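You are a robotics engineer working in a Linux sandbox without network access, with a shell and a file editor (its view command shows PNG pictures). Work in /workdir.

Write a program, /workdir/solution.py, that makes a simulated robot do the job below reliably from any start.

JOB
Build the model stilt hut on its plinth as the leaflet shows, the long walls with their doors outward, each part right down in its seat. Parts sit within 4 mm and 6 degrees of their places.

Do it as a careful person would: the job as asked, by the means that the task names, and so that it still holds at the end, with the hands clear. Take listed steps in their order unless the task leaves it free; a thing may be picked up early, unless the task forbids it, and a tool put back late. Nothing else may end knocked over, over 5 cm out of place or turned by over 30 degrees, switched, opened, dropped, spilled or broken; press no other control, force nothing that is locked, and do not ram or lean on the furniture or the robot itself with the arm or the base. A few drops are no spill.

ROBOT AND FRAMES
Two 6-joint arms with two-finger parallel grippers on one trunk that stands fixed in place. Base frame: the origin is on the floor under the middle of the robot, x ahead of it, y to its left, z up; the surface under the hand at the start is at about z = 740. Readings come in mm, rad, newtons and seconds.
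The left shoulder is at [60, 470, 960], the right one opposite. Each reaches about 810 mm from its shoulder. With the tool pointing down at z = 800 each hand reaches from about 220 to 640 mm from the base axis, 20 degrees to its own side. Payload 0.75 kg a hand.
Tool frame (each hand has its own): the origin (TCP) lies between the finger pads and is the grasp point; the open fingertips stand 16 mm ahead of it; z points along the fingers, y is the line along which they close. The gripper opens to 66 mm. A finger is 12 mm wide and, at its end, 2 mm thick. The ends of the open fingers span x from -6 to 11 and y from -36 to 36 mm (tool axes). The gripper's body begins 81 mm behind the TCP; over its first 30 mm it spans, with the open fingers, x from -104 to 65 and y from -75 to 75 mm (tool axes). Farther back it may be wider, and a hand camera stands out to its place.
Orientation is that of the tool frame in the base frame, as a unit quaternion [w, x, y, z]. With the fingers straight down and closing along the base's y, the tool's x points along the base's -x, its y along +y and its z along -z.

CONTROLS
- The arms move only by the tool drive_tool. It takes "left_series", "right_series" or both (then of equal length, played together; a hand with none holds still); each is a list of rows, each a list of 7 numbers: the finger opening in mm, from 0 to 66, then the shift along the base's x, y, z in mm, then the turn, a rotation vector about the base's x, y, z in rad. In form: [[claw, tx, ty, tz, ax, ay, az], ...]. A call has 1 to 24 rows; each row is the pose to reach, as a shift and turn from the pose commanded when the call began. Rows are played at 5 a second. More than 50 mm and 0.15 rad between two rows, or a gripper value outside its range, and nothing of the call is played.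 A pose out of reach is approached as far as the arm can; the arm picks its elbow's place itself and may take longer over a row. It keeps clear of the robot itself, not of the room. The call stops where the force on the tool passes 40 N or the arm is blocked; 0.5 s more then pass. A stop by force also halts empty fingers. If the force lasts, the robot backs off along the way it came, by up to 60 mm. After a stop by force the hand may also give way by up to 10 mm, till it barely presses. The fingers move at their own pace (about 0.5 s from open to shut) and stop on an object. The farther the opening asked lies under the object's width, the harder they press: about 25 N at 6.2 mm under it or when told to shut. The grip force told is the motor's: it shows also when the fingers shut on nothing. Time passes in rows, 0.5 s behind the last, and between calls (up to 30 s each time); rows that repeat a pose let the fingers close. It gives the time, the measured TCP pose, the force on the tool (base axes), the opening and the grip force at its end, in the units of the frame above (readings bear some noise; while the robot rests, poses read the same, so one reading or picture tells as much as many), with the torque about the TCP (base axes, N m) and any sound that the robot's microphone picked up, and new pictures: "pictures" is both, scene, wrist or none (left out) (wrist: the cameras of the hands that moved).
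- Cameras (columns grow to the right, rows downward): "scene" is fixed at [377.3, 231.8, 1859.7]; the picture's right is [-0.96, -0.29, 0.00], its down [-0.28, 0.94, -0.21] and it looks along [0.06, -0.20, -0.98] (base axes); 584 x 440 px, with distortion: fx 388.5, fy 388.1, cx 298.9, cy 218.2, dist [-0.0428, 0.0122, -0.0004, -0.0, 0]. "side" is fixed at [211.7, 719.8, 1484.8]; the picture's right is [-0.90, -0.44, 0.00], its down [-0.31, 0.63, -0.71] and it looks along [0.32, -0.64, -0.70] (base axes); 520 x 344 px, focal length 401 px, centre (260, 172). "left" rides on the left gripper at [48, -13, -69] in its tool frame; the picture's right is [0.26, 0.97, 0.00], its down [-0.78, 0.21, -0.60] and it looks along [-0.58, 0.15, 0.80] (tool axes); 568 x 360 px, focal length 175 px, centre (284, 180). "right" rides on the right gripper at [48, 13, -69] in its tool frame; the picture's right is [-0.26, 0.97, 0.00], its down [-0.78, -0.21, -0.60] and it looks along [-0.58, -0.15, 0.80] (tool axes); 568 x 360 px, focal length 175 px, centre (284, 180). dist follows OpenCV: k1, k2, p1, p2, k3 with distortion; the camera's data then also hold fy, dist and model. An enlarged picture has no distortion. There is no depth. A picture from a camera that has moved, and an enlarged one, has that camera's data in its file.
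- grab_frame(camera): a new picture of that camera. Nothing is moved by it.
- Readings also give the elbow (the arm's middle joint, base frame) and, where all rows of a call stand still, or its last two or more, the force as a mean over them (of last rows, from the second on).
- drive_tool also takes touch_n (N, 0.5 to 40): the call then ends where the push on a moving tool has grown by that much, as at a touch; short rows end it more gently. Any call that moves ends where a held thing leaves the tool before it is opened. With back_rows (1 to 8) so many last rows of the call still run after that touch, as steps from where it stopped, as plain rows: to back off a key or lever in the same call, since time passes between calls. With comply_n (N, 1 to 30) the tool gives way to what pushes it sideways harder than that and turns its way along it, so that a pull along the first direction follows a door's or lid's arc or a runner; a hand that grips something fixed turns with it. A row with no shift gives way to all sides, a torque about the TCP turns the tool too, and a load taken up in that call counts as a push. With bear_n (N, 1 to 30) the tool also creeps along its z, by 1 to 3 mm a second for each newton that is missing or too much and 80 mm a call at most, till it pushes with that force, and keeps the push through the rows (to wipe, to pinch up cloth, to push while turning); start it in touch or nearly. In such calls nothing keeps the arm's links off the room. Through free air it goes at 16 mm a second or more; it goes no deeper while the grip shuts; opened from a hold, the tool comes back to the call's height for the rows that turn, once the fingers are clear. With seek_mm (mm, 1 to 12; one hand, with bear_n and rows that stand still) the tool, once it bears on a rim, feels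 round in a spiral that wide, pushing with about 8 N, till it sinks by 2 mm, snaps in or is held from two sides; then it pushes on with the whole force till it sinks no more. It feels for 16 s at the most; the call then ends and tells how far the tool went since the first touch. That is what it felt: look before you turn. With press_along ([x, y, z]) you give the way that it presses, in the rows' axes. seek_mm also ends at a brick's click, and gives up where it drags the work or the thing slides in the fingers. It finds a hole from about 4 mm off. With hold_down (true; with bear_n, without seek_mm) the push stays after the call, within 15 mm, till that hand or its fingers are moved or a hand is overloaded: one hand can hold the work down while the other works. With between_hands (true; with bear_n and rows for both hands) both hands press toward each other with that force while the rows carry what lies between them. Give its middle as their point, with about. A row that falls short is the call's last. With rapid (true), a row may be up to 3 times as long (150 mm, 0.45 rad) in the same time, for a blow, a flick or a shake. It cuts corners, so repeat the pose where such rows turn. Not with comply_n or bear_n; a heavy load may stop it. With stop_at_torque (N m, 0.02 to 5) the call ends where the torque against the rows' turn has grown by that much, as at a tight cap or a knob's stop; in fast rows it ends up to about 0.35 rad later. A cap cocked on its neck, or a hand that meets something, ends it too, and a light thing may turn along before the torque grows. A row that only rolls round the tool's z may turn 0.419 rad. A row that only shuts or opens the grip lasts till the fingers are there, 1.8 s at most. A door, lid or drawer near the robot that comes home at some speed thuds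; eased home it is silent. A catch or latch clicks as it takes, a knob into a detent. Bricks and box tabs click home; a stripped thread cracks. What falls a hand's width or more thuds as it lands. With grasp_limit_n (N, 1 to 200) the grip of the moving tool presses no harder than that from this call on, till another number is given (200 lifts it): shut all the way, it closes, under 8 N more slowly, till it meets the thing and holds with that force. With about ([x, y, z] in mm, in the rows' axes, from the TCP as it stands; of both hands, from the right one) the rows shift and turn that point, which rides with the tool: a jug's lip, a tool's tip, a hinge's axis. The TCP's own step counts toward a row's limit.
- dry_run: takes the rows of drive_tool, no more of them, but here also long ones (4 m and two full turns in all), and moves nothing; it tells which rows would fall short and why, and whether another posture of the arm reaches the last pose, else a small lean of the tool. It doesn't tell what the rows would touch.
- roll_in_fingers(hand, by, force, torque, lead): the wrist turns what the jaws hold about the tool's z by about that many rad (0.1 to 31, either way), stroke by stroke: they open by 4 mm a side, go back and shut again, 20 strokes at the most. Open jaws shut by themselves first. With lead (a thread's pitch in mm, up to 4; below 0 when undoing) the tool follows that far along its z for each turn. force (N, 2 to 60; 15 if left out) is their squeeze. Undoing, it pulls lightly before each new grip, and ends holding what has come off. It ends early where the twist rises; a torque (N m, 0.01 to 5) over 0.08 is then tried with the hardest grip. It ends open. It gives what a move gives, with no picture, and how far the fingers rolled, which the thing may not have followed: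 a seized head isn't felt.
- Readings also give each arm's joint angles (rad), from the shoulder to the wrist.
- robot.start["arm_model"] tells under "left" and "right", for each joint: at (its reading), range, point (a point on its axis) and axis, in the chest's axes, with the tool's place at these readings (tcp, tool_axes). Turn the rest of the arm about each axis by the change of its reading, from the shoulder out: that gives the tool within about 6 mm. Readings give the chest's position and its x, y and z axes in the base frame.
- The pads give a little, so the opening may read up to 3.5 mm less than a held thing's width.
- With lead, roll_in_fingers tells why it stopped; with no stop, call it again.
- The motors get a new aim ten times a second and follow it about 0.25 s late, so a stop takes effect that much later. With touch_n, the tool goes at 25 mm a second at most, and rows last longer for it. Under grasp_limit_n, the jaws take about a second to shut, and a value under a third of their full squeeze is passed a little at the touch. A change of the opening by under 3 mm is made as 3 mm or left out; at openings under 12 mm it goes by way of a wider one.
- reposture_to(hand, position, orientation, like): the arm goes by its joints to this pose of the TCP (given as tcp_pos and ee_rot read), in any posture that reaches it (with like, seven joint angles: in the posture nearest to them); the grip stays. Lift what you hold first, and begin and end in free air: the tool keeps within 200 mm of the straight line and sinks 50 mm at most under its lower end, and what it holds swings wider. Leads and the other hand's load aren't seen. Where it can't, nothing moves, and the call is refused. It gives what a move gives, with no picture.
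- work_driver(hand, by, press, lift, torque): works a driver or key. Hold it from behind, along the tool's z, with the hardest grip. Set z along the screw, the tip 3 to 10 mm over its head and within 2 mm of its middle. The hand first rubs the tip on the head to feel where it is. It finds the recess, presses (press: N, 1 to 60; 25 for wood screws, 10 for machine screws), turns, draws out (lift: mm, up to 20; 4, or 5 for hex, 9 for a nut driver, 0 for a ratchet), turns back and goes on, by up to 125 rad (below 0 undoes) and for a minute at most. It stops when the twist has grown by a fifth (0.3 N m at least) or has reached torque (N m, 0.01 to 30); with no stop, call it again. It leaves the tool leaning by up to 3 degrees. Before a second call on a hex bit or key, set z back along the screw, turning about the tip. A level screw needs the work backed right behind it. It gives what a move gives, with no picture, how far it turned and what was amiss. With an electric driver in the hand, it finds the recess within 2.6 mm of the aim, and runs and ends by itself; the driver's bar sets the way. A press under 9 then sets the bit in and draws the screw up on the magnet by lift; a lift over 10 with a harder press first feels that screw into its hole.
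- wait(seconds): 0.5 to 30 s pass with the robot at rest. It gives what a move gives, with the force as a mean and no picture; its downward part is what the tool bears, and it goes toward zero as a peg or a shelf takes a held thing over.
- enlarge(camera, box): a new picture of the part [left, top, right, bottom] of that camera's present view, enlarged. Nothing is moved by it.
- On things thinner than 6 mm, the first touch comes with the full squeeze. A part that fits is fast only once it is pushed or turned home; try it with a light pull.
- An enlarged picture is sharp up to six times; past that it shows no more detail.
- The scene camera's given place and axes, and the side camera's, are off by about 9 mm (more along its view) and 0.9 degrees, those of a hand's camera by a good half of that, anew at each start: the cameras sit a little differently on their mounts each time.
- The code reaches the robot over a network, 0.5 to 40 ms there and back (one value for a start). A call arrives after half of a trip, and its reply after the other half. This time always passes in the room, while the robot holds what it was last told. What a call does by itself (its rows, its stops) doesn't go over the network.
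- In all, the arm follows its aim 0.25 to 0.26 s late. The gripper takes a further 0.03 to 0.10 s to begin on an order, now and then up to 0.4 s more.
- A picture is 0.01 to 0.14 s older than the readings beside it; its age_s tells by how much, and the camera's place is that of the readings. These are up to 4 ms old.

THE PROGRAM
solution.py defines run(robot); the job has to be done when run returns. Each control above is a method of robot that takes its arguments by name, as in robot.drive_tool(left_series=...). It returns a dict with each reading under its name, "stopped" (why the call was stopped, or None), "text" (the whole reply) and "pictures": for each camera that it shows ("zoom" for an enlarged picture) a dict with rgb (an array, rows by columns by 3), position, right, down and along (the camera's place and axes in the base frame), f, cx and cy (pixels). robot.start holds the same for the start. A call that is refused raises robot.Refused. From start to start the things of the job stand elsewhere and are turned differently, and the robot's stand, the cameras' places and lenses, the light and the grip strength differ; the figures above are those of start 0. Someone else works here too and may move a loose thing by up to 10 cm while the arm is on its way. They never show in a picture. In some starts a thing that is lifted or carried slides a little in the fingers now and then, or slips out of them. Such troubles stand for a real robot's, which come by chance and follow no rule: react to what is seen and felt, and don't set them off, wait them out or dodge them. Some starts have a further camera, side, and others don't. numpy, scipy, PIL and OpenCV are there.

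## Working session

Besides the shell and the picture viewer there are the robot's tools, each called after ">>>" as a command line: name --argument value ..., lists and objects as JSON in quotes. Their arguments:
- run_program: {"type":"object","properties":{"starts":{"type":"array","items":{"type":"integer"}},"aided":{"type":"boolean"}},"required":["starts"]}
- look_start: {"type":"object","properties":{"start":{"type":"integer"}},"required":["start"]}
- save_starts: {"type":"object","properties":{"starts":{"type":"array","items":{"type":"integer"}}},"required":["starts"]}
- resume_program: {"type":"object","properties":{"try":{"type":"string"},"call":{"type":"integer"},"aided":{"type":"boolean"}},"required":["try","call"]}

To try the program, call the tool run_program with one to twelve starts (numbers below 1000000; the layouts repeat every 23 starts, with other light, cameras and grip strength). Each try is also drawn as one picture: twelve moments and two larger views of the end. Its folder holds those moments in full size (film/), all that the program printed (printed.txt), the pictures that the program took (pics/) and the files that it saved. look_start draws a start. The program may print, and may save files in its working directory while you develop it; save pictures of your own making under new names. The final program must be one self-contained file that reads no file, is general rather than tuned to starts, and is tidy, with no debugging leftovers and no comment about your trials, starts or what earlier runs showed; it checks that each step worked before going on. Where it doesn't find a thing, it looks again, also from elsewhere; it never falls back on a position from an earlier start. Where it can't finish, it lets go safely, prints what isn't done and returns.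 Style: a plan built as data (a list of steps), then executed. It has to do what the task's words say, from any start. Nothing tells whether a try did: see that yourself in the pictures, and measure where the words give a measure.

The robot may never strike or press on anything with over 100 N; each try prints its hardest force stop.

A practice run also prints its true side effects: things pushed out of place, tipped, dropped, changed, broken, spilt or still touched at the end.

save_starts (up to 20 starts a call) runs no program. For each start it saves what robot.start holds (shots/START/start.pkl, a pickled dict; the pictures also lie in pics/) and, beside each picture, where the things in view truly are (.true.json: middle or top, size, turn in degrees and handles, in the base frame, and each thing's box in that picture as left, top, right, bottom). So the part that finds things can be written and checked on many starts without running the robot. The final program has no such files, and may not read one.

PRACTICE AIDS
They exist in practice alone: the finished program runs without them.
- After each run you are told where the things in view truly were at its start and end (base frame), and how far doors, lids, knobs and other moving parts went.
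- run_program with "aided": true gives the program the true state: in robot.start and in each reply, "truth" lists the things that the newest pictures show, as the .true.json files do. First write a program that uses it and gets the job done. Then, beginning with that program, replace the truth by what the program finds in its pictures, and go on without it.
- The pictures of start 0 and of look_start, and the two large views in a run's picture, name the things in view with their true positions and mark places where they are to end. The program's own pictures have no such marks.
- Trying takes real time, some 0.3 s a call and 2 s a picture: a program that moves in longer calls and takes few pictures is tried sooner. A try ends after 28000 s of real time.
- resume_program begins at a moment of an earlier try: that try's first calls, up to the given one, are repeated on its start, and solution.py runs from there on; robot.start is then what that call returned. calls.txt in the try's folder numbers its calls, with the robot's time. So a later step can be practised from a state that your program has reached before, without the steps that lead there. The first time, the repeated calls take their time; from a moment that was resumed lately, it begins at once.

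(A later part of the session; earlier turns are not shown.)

```bash
cd /workdir && ls && wc -l dev/m*.py && cat dev/m1_math.py dev/m2_solid.py
```

```text
dev
mont.py
pics
runs
shots
solution.py
start0
stats.py
v
  118 dev/m1_math.py
  104 dev/m2_solid.py
  142 dev/m3_kit.py
  288 dev/m4_vision.py
  174 dev/m5_find.py
  206 dev/m6_arm.py
  169 dev/m7_site.py
  186 dev/m8_plan.py
 1387 total
import copy
import itertools
import math

import cv2
import numpy as np
from scipy.spatial.transform import Rotation

# ---------------------------------------------------------------- poses

UP = np.array([0.0, 0.0, 1.0])
DEG = math.pi / 180


def rot(vector):
    return cv2.Rodrigues(np.asarray(vector, float))[0]


def rot_y(angle):
    c, s = math.cos(angle), math.sin(angle)
    return np.array([[c, 0, s], [0, 1.0, 0], [-s, 0, c]])


def rot_z(angle):
    c, s = math.cos(angle), math.sin(angle)
    return np.array([[c, -s, 0], [s, c, 0], [0, 0, 1.0]])


def rot_vector(matrix):
    return Rotation.from_matrix(matrix).as_rotvec()


def pose(position=(0, 0, 0), rotation=np.eye(3)):
    m = np.eye(4)
    m[:3, :3], m[:3, 3] = rotation, position
    return m


def upright(x, y, z, yaw=0.0):
    return pose((x, y, z), rot_z(yaw))


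def inverse(m):
    return pose(-m[:3, :3].T @ m[:3, 3], m[:3, :3].T)


def apply(m, points):
    return np.asarray(points, float) @ m[:3, :3].T + m[:3, 3]


def shifted(m, shift):
    return pose(m[:3, 3] + shift, m[:3, :3])


def nudge(twist):
    return pose(twist[:3], rot(twist[3:]))


def twist_between(a, b):
    """The twist, in a's own axes, that takes pose a to pose b."""
    d = inverse(a) @ b
    return np.r_[d[:3, 3], rot_vector(d[:3, :3])]


def gap_between(a, b):
    """The shift and turn, in base axes, that take pose a to pose b."""
    return np.r_[b[:3, 3] - a[:3, 3], rot_vector(b[:3, :3] @ a[:3, :3].T)]


def blend(a, b, share):
    gap = gap_between(a, b) * share
    return pose(a[:3, 3] + gap[:3], rot(gap[3:]) @ a[:3, :3])


def yaw_of(m):
    return math.atan2(m[1, 0] - m[0, 1], m[0, 0] + m[1, 1])


def lean_of(m):
    return math.acos(min(1.0, max(-1.0, m[2, 2])))


def wrap(angle):
    return (angle + math.pi) % (2 * math.pi) - math.pi


def norm(v):
    return float(np.linalg.norm(v))


def unit(v):
    return v / (np.linalg.norm(v, axis=-1, keepdims=True) + 1e-12)


def spread(shift, turn, rise=None, lean=None):
    """Covariance of a pose: sideways mm, degrees about z, mm along z, degrees of lean."""
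    rise = shift if rise is None else rise
    lean = turn if lean is None else lean
    return np.diag(np.square([shift, shift, rise, lean * DEG, lean * DEG, turn * DEG]))


class Frame:
    """A pose that rides on another."""

    def __init__(self, local, parent=None):
        self.local, self.parent = local, parent

    @property
    def world(self):
        return self.local if self.parent is None else self.parent.world @ self.local

    def rides_on(self, other):
        return self is other or (self.parent is not None and self.parent.rides_on(other))

    def attach(self, parent):
        world = self.world
        self.parent = parent
        self.local = world if parent is None else inverse(parent.world) @ world
from m1_math import *
# ---------------------------------------------------------------- shapes

COLOURS = dict(
    table=(165, 172, 176), sand=(210, 186, 139), water=(121, 172, 190), peg=(201, 163, 115),
    dark=(77, 60, 51), deck=(186, 145, 95), rack=(172, 128, 90), wall=(128, 90, 65),
    rib=(160, 120, 80), white=(237, 234, 232), red=(167, 79, 54), blue=(62, 115, 160),
    green=(55, 125, 70), pane=(70, 80, 92), frame=(150, 62, 58), hole=(48, 38, 26), black=(30, 29, 30),
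    paper=(190, 187, 180))
MATERIALS = list(COLOURS)
UNKNOWN = -1


class Solid:
    """A convex body skinned over rings of corners; of a round one only the outline shows."""

    def __init__(self, rings, material, round_=False, paint=False, drawn=True):
        rings = np.asarray(rings, float)
        k, n = rings.shape[:2]
        self.corners = rings.reshape(-1, 3)
        self.material, self.paint, self.round = MATERIALS.index(material), paint, round_
        self.middle = self.corners.mean(0)
        self.radius = np.linalg.norm(self.corners - self.middle, axis=1).max()
        after = np.roll(rings, -1, axis=1)
        sides = np.cross(after[1:] - rings[:-1], rings[1:] - after[:-1]).reshape(-1, 3)
        caps = [np.cross(rings[i], after[i]).sum(0) for i in (0, -1)]
        anchors = np.vstack([(rings[1:] + rings[:-1] + after[1:] + after[:-1]).reshape(-1, 3) / 4,
                             rings[0].mean(0), rings[-1].mean(0)])
        normals = unit(np.vstack([sides, caps]))
        self.normals = normals * np.sign(((anchors - self.middle) * normals).sum(1))[:, None]
        self.offsets = (self.normals * anchors).sum(1)
        bottom, top, edges = (k - 1) * n, (k - 1) * n + 1, []
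        for i, j in itertools.product(range(k), range(n)):
            below = bottom if i == 0 else (i - 1) * n + j
            above = top if i == k - 1 else i * n + j
            if not paint:
                edges.append((rings[i, j], after[i, j], below, above, round_ and 0 < i < k - 1))
                if i < k - 1:
                    edges.append((rings[i, j], rings[i + 1, j], i * n + (j - 1) % n, above, round_))
            elif i == k - 1:
                edges.append((rings[i, j], after[i, j], top, top, False))
        self.edges = [(a, b, self.normals[f], self.normals[g], soft) for a, b, f, g, soft in edges if drawn]


def ring(outline, z):
    return [(x, y, z) for x, y in outline]


def rectangle(x0, x1, y0, y1):
    return [(x0, y0), (x1, y0), (x1, y1), (x0, y1)]


def circle(x, y, diameter, sides=20):
    angles = np.arange(sides) * 2 * math.pi / sides
    radius = diameter / (1 + math.cos(math.pi / sides))
    return np.c_[x + radius * np.cos(angles), y + radius * np.sin(angles)]


def box(x0, x1, y0, y1, z0, z1, material, **kind):
    outline = rectangle(x0, x1, y0, y1)
    return Solid([ring(outline, z0), ring(outline, z1)], material, **kind)


def turned(x, y, profile, material):
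    return Solid([ring(circle(x, y, d), z) for z, d in profile], material, round_=True)


def patch(outline, z, material):
    return Solid([ring(outline, z - 0.02), ring(outline, z + 0.03)], material, paint=True)


def panel(axis, at, a0, a1, z0, z1, material, layer=1):
    """A painted rectangle on the upright face that lies at this x (axis 0) or y (axis 1)."""
    rings = [[(d, a, z) if axis == 0 else (a, d, z) for a, z in rectangle(a0, a1, z0, z1)]
             for d in (at, at + math.copysign(0.03 * layer, at))]
    return Solid(rings, material, paint=True)


class Shape:
    """Solids together, with their edges cut into short pieces."""

    def __init__(self, solids):
        self.solids = solids
        corners = np.vstack([s.corners for s in solids])
        self.low, self.high = corners.min(0), corners.max(0)
        self.middle = (self.low + self.high) / 2
        self.radius = norm(self.high - self.low) / 2
        self.corners, self.core = corners, solids[0].middle
        edges = [(i, *e) for i, s in enumerate(solids) for e in s.edges]
        self.drawn = bool(edges)
        if edges:
            owner, self.first, self.last, left, right, soft = (np.array(c) for c in zip(*edges))
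            cuts = np.ceil(np.linalg.norm(self.last - self.first, axis=1) / 8 + 1e-6).astype(int)
            self.edge = np.repeat(np.arange(len(edges)), cuts)
            self.share = np.concatenate([np.arange(c) / c for c in cuts])
            self.step = ((self.last - self.first) / cuts[:, None])[self.edge]
            self.start = self.first[self.edge] + self.share[:, None] * (self.last - self.first)[self.edge]
            self.owner, self.left, self.right, self.soft = (a[self.edge] for a in (owner, left, right, soft))


class Body(Frame):
    def __init__(self, name, shape, local, parent=None):
        super().__init__(local, parent)
        self.name, self.shape = name, shape
```

```bash
cd /workdir && cat dev/m3_kit.py
```

```text
from m2_solid import *
# ---------------------------------------------------------------- the kit (mm; each part stands on z = 0)

TABLE_Z = 740.0
PLINTH_TOP, SOCKET_DEPTH = 24.1, 18.0
HUT_X, HUT_Y = -4.5, 27.5
SPAN, HALF_BAY, RAIL_X = 42.1, 28.6, 79.3
STILT_TOP, BEAM_TOP, DECK_TOP, WALL_TOP = 66.0, 13.7, 7.7, 49.8
FLAG_SOCKET = (-87.6, -80.8)
BOAT_PEGS, STAIR_PEGS = [(39.9, -70.6), (71.9, -70.6)], [(-24.6, -42.7), (-24.6, -70.8)]
STAIRS_AT = (-24.6, -60.5)
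BOTH = (-1, 1)


def peg(x, y, foot, top):
    return turned(x, y, [(foot, 8.0), (top - 2.3, 8.0), (top, 5.3)], "peg")


def hole(x, y, z, diameter):
    return patch(circle(x, y, diameter), z + 0.02, "hole")


def plinth_solids():
    shore = [(110, 12.5), (83.2, -0.1), (57.2, -32.5), (13.45, -44.8), (-6, -73.2), (0.8, -102.5)]
    sockets = [(HUT_X + i * SPAN, HUT_Y + j * SPAN) for i in BOTH for j in BOTH] + [FLAG_SOCKET]
    return ([box(-110, 110, -102.5, 102.5, 0, PLINTH_TOP, "sand")]
            + [patch([(110, -102.5)] + bay, PLINTH_TOP, "water") for bay in (shore[:3], shore[2:])]
            + [hole(x, y, PLINTH_TOP, 14.5) for x, y in sockets]
            + [peg(x, y, PLINTH_TOP, PLINTH_TOP + 7) for x, y in BOAT_PEGS + STAIR_PEGS])


def stilt_solids():
    return [turned(0, 0, [(0, 13.9), (STILT_TOP, 13.9)], "dark"), peg(0, 0, STILT_TOP, 77)]


def beam_solids():
    return ([box(-8.95, 8.95, -56.6, 56.6, 0, BEAM_TOP, "dark")] + [hole(0, s * SPAN, BEAM_TOP, 8.7) for s in BOTH]
            + [peg(0, s * HALF_BAY, BEAM_TOP, 29.4) for s in BOTH])


def deck_solids():
    return ([box(-88.2, 88.2, -28.15, 28.15, 0, DECK_TOP, "deck")] + [hole(s * SPAN, 0, DECK_TOP, 8.7) for s in BOTH]
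            + [peg(s * RAIL_X, 0, DECK_TOP, 15.05) for s in BOTH])


def wall_solids():
    face = 7.05
    solids = [box(-53.9, 53.9, -face, face, 0, WALL_TOP, "wall"),
              panel(1, -face, -9.8, 9.8, 0.4, 39.4, "white"), panel(1, -face, -7.4, 7.4, 0.4, 36.9, "frame", 2)]
    for s in BOTH:
        solids += [peg(s * HALF_BAY, 0, WALL_TOP, 57.3),
                   box(s * 30.7, s * 34.4, face, 10.55, 0, 46, "rib"), box(s * 49.85, s * 53.3, face, 10.55, 0, 46, "rib"),
                   panel(1, -face, s * 18.4, s * 45.5, 17.1, 37.8, "frame"),
                   panel(1, -face, s * 24.7, s * 39.15, 17.1, 37.8, "white", 2),
                   panel(1, -face, s * 26.6, s * 37.25, 19.0, 35.9, "pane", 3)]
    return solids


def end_solids():
    return [box(-6.95, 6.95, -20.65, 20.65, 0, 49, "white")] + [panel(0, s * 6.95, -9, 9, 17.2, 37.3, "frame") for s in BOTH]


def railing_solids():
    posts = [box(-2.25, 2.25, y - 2.25, y + 2.25, 7.6, 24.1, "white") for y in (0, 17.1, -17.1, 40.3, -40.3, 52.4, -52.4)]
    return ([box(-8, 8, -55, 55, 0, 7.6, "white"), box(-5.85, 5.85, -55, 55, 24.1, 31.8, "white")]
            + [hole(0, s * HALF_BAY, 7.6, 8.7) for s in BOTH] + posts)


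def roof_solids():
    gable = [(-47.2, 0), (47.2, 0), (47.2, 8.7), (6.8, 33.9), (-6.8, 33.9), (-47.2, 8.7)]
    return [Solid([[(s * 27.85, y, z) for y, z in gable] for s in BOTH], "red"), box(-27.6, 27.6, -6.8, 6.8, 33.9, 44.4, "red")]


def boat_solids():
    side = [(1, 0), (0.74, 0.68), (0.44, 1), (-0.44, 1), (-0.74, 0.68)]
    hull = [(s * 45.9 * a, s * 13 * b) for s in BOTH for a, b in side]
    return [Solid([ring(hull, 0), ring(hull, 14.1)], "blue", round_=True), box(-13.8, 13.8, -7.8, 7.8, 14.1, 23.2, "white")]


def stairs_solids():
    return [box(-15, 15, -30.2 + 8.66 * i, 30.2, 9.87 * i, 9.87 * (i + 1), "deck") for i in range(7)]


def flag_solids():
    pennant = Solid([[(-3, s, 93.4), (-3, s, 109), (-29.9, s, 101.2)] for s in BOTH], "green")
    return [turned(0, 0, [(0, 13.8), (60.6, 13.8), (68.9, 6.6)], "white"), turned(0, 0, [(68.9, 6.6), (111.9, 6.6)], "white"), pennant]


def rack_solids():
    return [box(-110.25, 110.25, -22.05, 22.05, 0, 17.7, "rack")] + [hole(46 * i, 0, 17.7, 15.7) for i in range(-2, 3)]


def leaflet_solids():
    board = [(0, 2.5), (3, 0.5), (153, 259), (150, 261)]
    return [Solid([[(x, s * 212, z) for x, z in board] for s in BOTH], "paper")]


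def table_solids():
    return [box(-300, 300, -600, 600, -25, 0, "table")]


SHAPES = {name: Shape(make()) for name, make in dict(
    plinth=plinth_solids, rack=rack_solids, stilt=stilt_solids, beam=beam_solids, deck=deck_solids, wall=wall_solids,
    end=end_solids, railing=railing_solids, roof=roof_solids, boat=boat_solids, stairs=stairs_solids,
    flag=flag_solids, leaflet=leaflet_solids, table=table_solids).items()}
TWOFOLD = {"rack", "stilt", "beam", "deck", "end", "railing", "roof", "boat"}
KIT = dict(deck=2, roof=2, beam=2, wall=2, stairs=1, boat=1, railing=2, end=2, flag=1, stilt=4)
RACK_FLOOR = 4.0


class Seat:
    """A part's place on the plinth, how deep it sinks into it, and the seats that guide it at points (x, y)."""

    def __init__(self, label, kind, x, y, z, depth, guides=(), yaw=0.0):
        self.label, self.kind, self.depth, self.guides = label, kind, depth, guides
        self.place, self.part, self.home = upright(x, y, z, yaw), None, None
        turns = 24 if kind == "stilt" else 2 if kind in TWOFOLD else 1
        self.variants = [self.place @ upright(0, 0, 0, 2 * math.pi * i / turns) for i in range(turns)]


def leaflet_stages():
    """The seats, grouped and ordered as the leaflet's steps."""
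    across, along = {-1: "left", 1: "right"}, {-1: "front", 1: "back"}
    foot = PLINTH_TOP - SOCKET_DEPTH
    floor = foot + STILT_TOP + BEAM_TOP + DECK_TOP
    at = lambda x, y: (HUT_X + x, HUT_Y + y)
    stilts = {(i, j): Seat(f"{along[j]} {across[i]} stilt", "stilt", *at(i * SPAN, j * SPAN), foot, SOCKET_DEPTH)
              for i in BOTH for j in BOTH}
    beams = {i: Seat(f"{across[i]} beam", "beam", *at(i * SPAN, 0), foot + STILT_TOP, 11.0,
                     [(stilts[i, j], at(i * SPAN, j * SPAN)) for j in BOTH]) for i in BOTH}
    on_beams = lambda j: [(beams[i], at(i * SPAN, j * HALF_BAY)) for i in BOTH]
    decks = {j: Seat(f"{along[j]} deck board", "deck", *at(0, j * HALF_BAY), floor - DECK_TOP, 15.7, on_beams(j)) for j in BOTH}
    walls = {j: Seat(f"{along[j]} long wall", "wall", *at(0, j * HALF_BAY), floor, 8.0, on_beams(j), (j + 1) * math.pi / 2)
             for j in BOTH}
    between = lambda guides, x: [(guides[j], at(x, j * HALF_BAY)) for j in BOTH]
    ends = [Seat(f"{across[i]} end wall", "end", *at(i * SPAN, 0), floor, WALL_TOP, between(walls, i * SPAN)) for i in BOTH]
    railings = [Seat(f"{across[i]} railing", "railing", *at(i * RAIL_X, 0), floor, 7.35, between(decks, i * RAIL_X)) for i in BOTH]
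    roofs = [Seat(f"{across[i]} roof half", "roof", *at(i * HALF_BAY, 0), floor + WALL_TOP, 7.5, between(walls, i * HALF_BAY))
             for i in BOTH]
    yard = [Seat("boat", "boat", *np.mean(BOAT_PEGS, 0), PLINTH_TOP, 7.0), Seat("stairs", "stairs", *STAIRS_AT, PLINTH_TOP, 7.0)]
    flag = [Seat("flagpole", "flag", *FLAG_SOCKET, foot, SOCKET_DEPTH)]
    return [list(stilts.values()), list(beams.values()), list(decks.values()), list(walls.values()), ends, railings, roofs, yard, flag]
```

```bash
cd /workdir && cat dev/m4_vision.py
```

```text
from m2_solid import *
# ---------------------------------------------------------------- fitting shapes to pictures

DARK_LEVEL = 20.0
PALETTE = np.array(list(COLOURS.values()), float)


class Shot:
    """A picture without distortion and the frame of the camera that took it."""

    def __init__(self, picture, frame):
        self.frame, self.rgb = frame, picture["rgb"]
        self.f, self.centre = picture["f"], np.array([picture["cx"], picture["cy"]]) - 0.5
        self.size = np.array(self.rgb.shape[1::-1])
        self.slopes = {}

    def pixels(self, points):
        """Pixels of points given in the camera's own axes."""
        return self.centre + self.f * points[..., :2] / np.maximum(points[..., 2:], 1e-3)

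    def project(self, points):
        return self.pixels(apply(inverse(self.frame.world), points))

    def rays(self, pixels):
        return np.c_[(pixels - self.centre) / self.f, np.ones(len(pixels))]

    def on_level(self, pixels, z):
        camera = self.frame.world
        rays = self.rays(np.atleast_2d(pixels)) @ camera[:3, :3].T
        return camera[:3, 3] + rays * ((z - camera[2, 3]) / rays[:, 2])[:, None]

    def holds(self, pixels, margin=0.0):
        return ((pixels >= margin) & (pixels <= self.size - 1 - margin)).all(-1)

    def slope(self, blur):
        """The change of tone along the columns and along the rows, and the brightness."""
        if blur not in self.slopes:
            soft = cv2.GaussianBlur(self.rgb.astype(np.float32), (0, 0), blur) + DARK_LEVEL
            gain = (1.2 + 2.0 * blur) / 8
            self.slopes[blur] = [cv2.Sobel(soft, -1, dx, 1 - dx, scale=gain) / soft for dx in (1, 0)]
            self.slopes[blur].append(cv2.cvtColor(soft, cv2.COLOR_RGB2GRAY))
        return self.slopes[blur]


def look_up(image, pixels):
    grid = pixels.astype(np.float32)
    return cv2.remap(image, grid[..., 0], grid[..., 1], cv2.INTER_LINEAR, borderMode=cv2.BORDER_CONSTANT)


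class Hits:
    """What the rays through some pixels meet first."""

    def __init__(self, shot, bodies, pixels):
        count, camera = len(pixels), shot.frame.world
        rays = shot.rays(pixels)
        heading = unit(rays)
        self.depth, self.normal = np.full(count, np.inf), np.zeros((count, 3))
        self.body, self.solid, self.material = (np.full(count, UNKNOWN) for _ in range(3))
        self.round, self.drawn = np.zeros(count, bool), np.ones(count, bool)
        for b, body in enumerate(bodies):
            world = body.world
            eye = inverse(world) @ camera
            near = self.toward(heading @ eye[:3, :3].T, eye[:3, 3], body.shape)
            if not len(near):
                continue
            local = rays[near] @ eye[:3, :3].T
            local_heading = unit(local)
            for s, solid in enumerate(body.shape.solids):
                some = self.toward(local_heading, eye[:3, 3], solid)
                if not len(some):
                    continue
                rate = local[some] @ solid.normals.T
                at = (solid.offsets - solid.normals @ eye[:3, 3]) / np.where(abs(rate) < 1e-12, 1e-12, rate)
                entries = np.where(rate < 0, at, -np.inf)
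                face, entry = entries.argmax(1), entries.max(1)
                hit = (entry > 0) & (entry < np.where(rate >= 0, at, np.inf).min(1)) & (entry < self.depth[near[some]])
                rows = near[some[hit]]
                self.depth[rows], self.body[rows], self.solid[rows] = entry[hit], b, s
                self.material[rows], self.round[rows], self.drawn[rows] = solid.material, solid.round, bool(solid.edges)
                self.normal[rows] = solid.normals[face[hit]] @ world[:3, :3].T
        light = 0.63 + 0.37 * self.normal[:, 2]
        self.tone = np.log(PALETTE[self.material] * light[:, None] + DARK_LEVEL)

    @staticmethod
    def toward(heading, eye, thing):
        way = thing.middle - eye
        clear = way @ way - thing.radius ** 2
        return np.flatnonzero(heading @ way > math.sqrt(clear)) if clear > 0 else np.arange(len(heading))


class Outline:
    """Points on the visible edges of some bodies, with the change of tone expected across each."""

    def __init__(self, shot, bodies, others=(), spacing=4.0):
        self.shot, self.bodies = shot, list(bodies)
        camera = shot.frame.world
        columns = [self.sample(b, body, camera, spacing) for b, body in enumerate(self.bodies) if body.shape.drawn]
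        body, solid, piece, along, local, seen, across = (np.concatenate(c) for c in zip(*columns))
        pixel, count = shot.pixels(seen), len(body)
        hits = Hits(shot, self.bodies + [o for o in others if o not in self.bodies],
                    np.vstack([pixel - 1.5 * across, pixel + 1.5 * across]))
        a, b = slice(0, count), slice(count, None)
        slack = 0.6 + 8 * seen[:, 2] / shot.f
        own = [(hits.body[i] == body) & (hits.solid[i] == solid) for i in (a, b)]
        hidden = [~mine & (hits.depth[i] < seen[:, 2] - slack) for mine, i in zip(own, (a, b))]
        alike = hits.material[a] == hits.material[b]
        flush = ((hits.normal[a] * hits.normal[b]).sum(1) > 0.9) & alike
        keep = (own[0] | own[1]) & ~hidden[0] & ~hidden[1] & ~flush & hits.drawn[a] & hits.drawn[b]
        known = (hits.material[a] != UNKNOWN) & (hits.material[b] != UNKNOWN)
        change = hits.tone[b] - hits.tone[a]
        colour = np.log(PALETTE[hits.material[b]] / PALETTE[hits.material[a]])
        contrast = np.maximum(3 * np.linalg.norm(colour - colour.mean(1, keepdims=True), axis=1),
                              np.minimum(np.linalg.norm(change, axis=1), np.linalg.norm(colour, axis=1)))
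        signed = known & ~alike & (contrast > 0.7)
        self.body, self.piece, self.along, self.local = body[keep], piece[keep], along[keep], local[keep]
        self.seen, self.pixel, self.across = seen[keep], pixel[keep], across[keep]
        self.change, self.signed = change[keep], signed[keep]
        self.weight = np.where(signed, 1.0, np.where(alike, 0.4, 0.6))[keep]

    def sample(self, index, body, camera, spacing):
        shape, shot = body.shape, self.shot
        view = inverse(camera) @ body.world
        way = inverse(view)[:3, 3] - shape.start
        left, right = (way * shape.left).sum(1) > 0, (way * shape.right).sum(1) > 0
        pieces = np.flatnonzero(np.where(shape.soft, left != right, left | right))
        first, last = apply(view, shape.start[pieces]), apply(view, shape.start[pieces] + shape.step[pieces])
        p, q = shot.pixels(first), shot.pixels(last)
        inside = (first[:, 2] > 8) & (last[:, 2] > 8) & (shot.holds(p) | shot.holds(q))
        pieces, run = pieces[inside], (q - p)[inside]
        length = np.linalg.norm(run, axis=1)
        ends = np.cumsum(length)
        marks = np.arange(spacing / 2, ends[-1] if len(ends) else 0, spacing)
        which = np.searchsorted(ends, marks)
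        along = 1 - (ends[which] - marks) / length[which]
        piece = pieces[which]
        local = shape.start[piece] + along[:, None] * shape.step[piece]
        seen = apply(view, local)
        across = unit(run[which])[:, ::-1] * (1, -1)
        keep = shot.holds(shot.pixels(seen), 3)
        return [c[keep] for c in (np.full(len(piece), index), shape.owner[piece], piece, along, local, seen, across)]

    def motion(self, free):
        """How each point moves in the picture with the twists of the free frames: points x 2 x twists."""
        camera, count = self.shot.frame.world, len(self.body)
        x, y, z = self.seen.T
        lens = self.shot.f / z[:, None, None] * np.stack([np.c_[np.ones(count), np.zeros(count), -x / z],
                                                          np.c_[np.zeros(count), np.ones(count), -y / z]], 1)
        out = np.zeros((count, 2, 6 * len(free)))
        for i, frame in enumerate(free):
            sign = np.array([int(b.rides_on(frame)) - int(self.shot.frame.rides_on(frame)) for b in self.bodies])
            rows = np.flatnonzero(sign[self.body])
            if len(rows):
                view = inverse(frame.world) @ camera
                shift = sign[self.body[rows], None, None] * lens[rows] @ view[:3, :3].T
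                out[rows, :, 6 * i:6 * i + 3] = shift
                out[rows, :, 6 * i + 3:6 * i + 6] = np.cross(apply(view, self.seen[rows])[:, None], shift)
        return out

    def response(self, pixels, blur, rows=slice(None)):
        """How much the picture at these pixels (points x tries x 2) looks like each point's edge."""
        by_column, by_row, _ = self.shot.slope(blur)
        across = self.across[rows, None].astype(np.float32)
        step = look_up(by_column, pixels), look_up(by_row, pixels)
        change = step[0] * across[..., :1] + step[1] * across[..., 1:]
        askew = step[0] * across[..., 1:] - step[1] * across[..., :1]
        size2 = np.einsum("ijk,ijk->ij", change, change) + 1e-9
        size = np.sqrt(size2) * (size2 / (size2 + np.einsum("ijk,ijk->ij", askew, askew))) ** 2
        stress = lambda c: c - 0.6 * c.mean(-1, keepdims=True)
        stressed = stress(change)
        match = np.einsum("ijk,ik->ij", stressed, unit(stress(self.change[rows])).astype(np.float32))
        match /= np.sqrt(np.einsum("ijk,ijk->ij", stressed, stressed)) + 1e-9
        return size * np.where(self.signed[rows, None], np.clip(0.35 + 0.75 * match, 0, 1) ** 2, 1.0)

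    def find_edges(self, reach):
        """Notes the likeliest edges across each point, within reach pixels."""
        offsets = np.arange(-reach - 1, reach + 2, dtype=float)
        self.offset, self.strength = np.zeros((len(self.body), 3)), np.zeros((len(self.body), 3))
        if not len(self.body):
            return
        pixels = self.pixel[:, None] + offsets[:, None] * self.across[:, None]
        relative = self.response(pixels, 0.9)
        step = relative * look_up(self.shot.slope(0.9)[2], pixels)
        before, at, after = step[:, :-2], step[:, 1:-1], step[:, 2:]
        peaks = np.where((at > before) & (at >= after), relative[:, 1:-1], 0)
        best = np.argsort(-peaks, axis=1)[:, :3]
        before, at, after, peaks = (np.take_along_axis(v, best, 1) for v in (before, at, after, peaks))
        between = 0.5 * (after - before) / (2 * at - before - after + 1e-9)
        self.offset = offsets[1:-1][best] + np.clip(between, -0.5, 0.5)
        self.strength = saturate(peaks) * np.sqrt(peaks / (peaks[:, :1] + 1e-9))


def saturate(response):
    return response ** 2 / (response ** 2 + 0.1 ** 2)


class Fit:
    """Moves the free frames (frame: covariance of its present pose) till the bodies' edges lie on the pictures'."""

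    NOISE = 2.5

    def __init__(self, views, free, others=(), spacing=4.0):
        self.views, self.others, self.spacing = views, list(others), spacing
        self.free = list(free)
        self.origin = [f.local.copy() for f in self.free]
        self.prior = np.zeros((6 * len(free),) * 2)
        for i, frame in enumerate(self.free):
            self.prior[6 * i:6 * i + 6, 6 * i:6 * i + 6] = np.linalg.inv(free[frame])
        self.information, self.outlines = self.prior, []

    def moved(self):
        return np.concatenate([twist_between(o, f.local) for o, f in zip(self.origin, self.free)] + [[]])

    def move(self, twists):
        for frame, twist in zip(self.free, twists.reshape(-1, 6)):
            frame.local = frame.local @ nudge(twist)

    def trace(self, spacing):
        outlines = [Outline(shot, bodies, self.others, spacing) for shot, bodies in self.views]
        return [o for o in outlines if len(o.body)]

    def search(self, blurs=(6.0, 3.0), tries=700, points=260):
        """Tries many poses drawn from the prior, drawing nearer to the best ones."""
        random = np.random.default_rng(0)
        outlines = self.trace(2 * self.spacing)
        total = sum(len(o.body) for o in outlines)
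        if total < 10:
            return self
        rows = [np.flatnonzero(random.random(len(o.body)) < points * o.weight / (0.7 * total)) for o in outlines]
        sets = [(o, r, o.motion(self.free)[r]) for o, r in zip(outlines, rows) if len(r)]
        root, moved = np.linalg.cholesky(np.linalg.inv(self.prior)), self.moved()
        mean, cover = np.linalg.solve(root, moved), np.eye(len(root))
        for blur in np.repeat(blurs, 3):
            draws = random.multivariate_normal(mean, cover, tries, method="cholesky")
            draws[0] = mean
            twists = draws @ root.T - moved
            score = -0.002 * points * np.square(draws).sum(1)
            for o, r, motion in sets:
                pixels = o.pixel[r, None] + (motion @ twists.T).transpose(0, 2, 1)
                response = o.response(pixels, float(blur), r)
                score += o.weight[r] @ (response / (response + 0.25))
            best = draws[np.argsort(-score)[:tries // 20]]
            mean, cover = best[:tries // 100].mean(0), 0.85 * np.cov(best.T) + 0.15 * cover
        self.move(root @ mean - moved)
        return self

    def settle(self, reaches=(10, 4)):
        """Pulls the edges onto the nearest like edges of the pictures, ever more choosily."""
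        for reach in reaches:
            self.outlines = self.trace(self.spacing)
            if not self.outlines:
                break
            for o in self.outlines:
                o.find_edges(reach)
            slope = np.vstack([np.einsum("ij,ijk->ik", o.across, o.motion(self.free)) for o in self.outlines])
            offset, strength, weight = (np.concatenate([getattr(o, a) for o in self.outlines])
                                        for a in ("offset", "strength", "weight"))
            moved, twists = self.moved(), np.zeros(slope.shape[1])
            for width in np.geomspace(max(reach / 2, 1.0), max(reach / 8, 0.9), 9):
                error = offset - (slope @ twists)[:, None]
                belief = strength * np.exp(-0.5 * (error / width) ** 2)
                belief *= (weight / (belief.sum(1) + 0.15) / self.NOISE ** 2)[:, None]
                self.information = self.prior + slope.T @ (slope * belief.sum(1)[:, None])
                twists = np.linalg.solve(self.information, slope.T @ (belief * offset).sum(1) - self.prior @ moved)
            self.move(twists)
            error = offset - (slope @ twists)[:, None]
            found = np.minimum(1, 1.25 * (strength * np.exp(-0.5 * (error / 1.3) ** 2)).max(1))
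            for o, part in zip(self.outlines, np.split(found, np.cumsum([len(o.body) for o in self.outlines]))):
                o.found = part
        return self

    def support(self, *bodies):
        """The share of these bodies' edges that the pictures show, and the number of points behind it."""
        found = total = 0.0
        for o in self.outlines:
            weight = o.weight ** 2 * np.array([b in bodies for b in o.bodies])[o.body]
            found, total = found + weight @ o.found, total + weight.sum()
        return found / (total + 1e-9), total

    def covariance(self, frame):
        i = 6 * self.free.index(frame)
        return np.linalg.inv(self.information)[i:i + 6, i:i + 6]

    def evidence(self, frame, floor):
        """The pose of a free frame and its covariance as the pictures alone give them, no surer than the floor."""
        i = 6 * self.free.index(frame)
        both, prior = np.linalg.inv(self.covariance(frame)), self.prior[i:i + 6, i:i + 6]
        covariance = np.linalg.inv(both - 0.999 * prior)
        return frame.local @ nudge(covariance @ prior @ self.moved()[i:i + 6] * 0.999), covariance + floor
```

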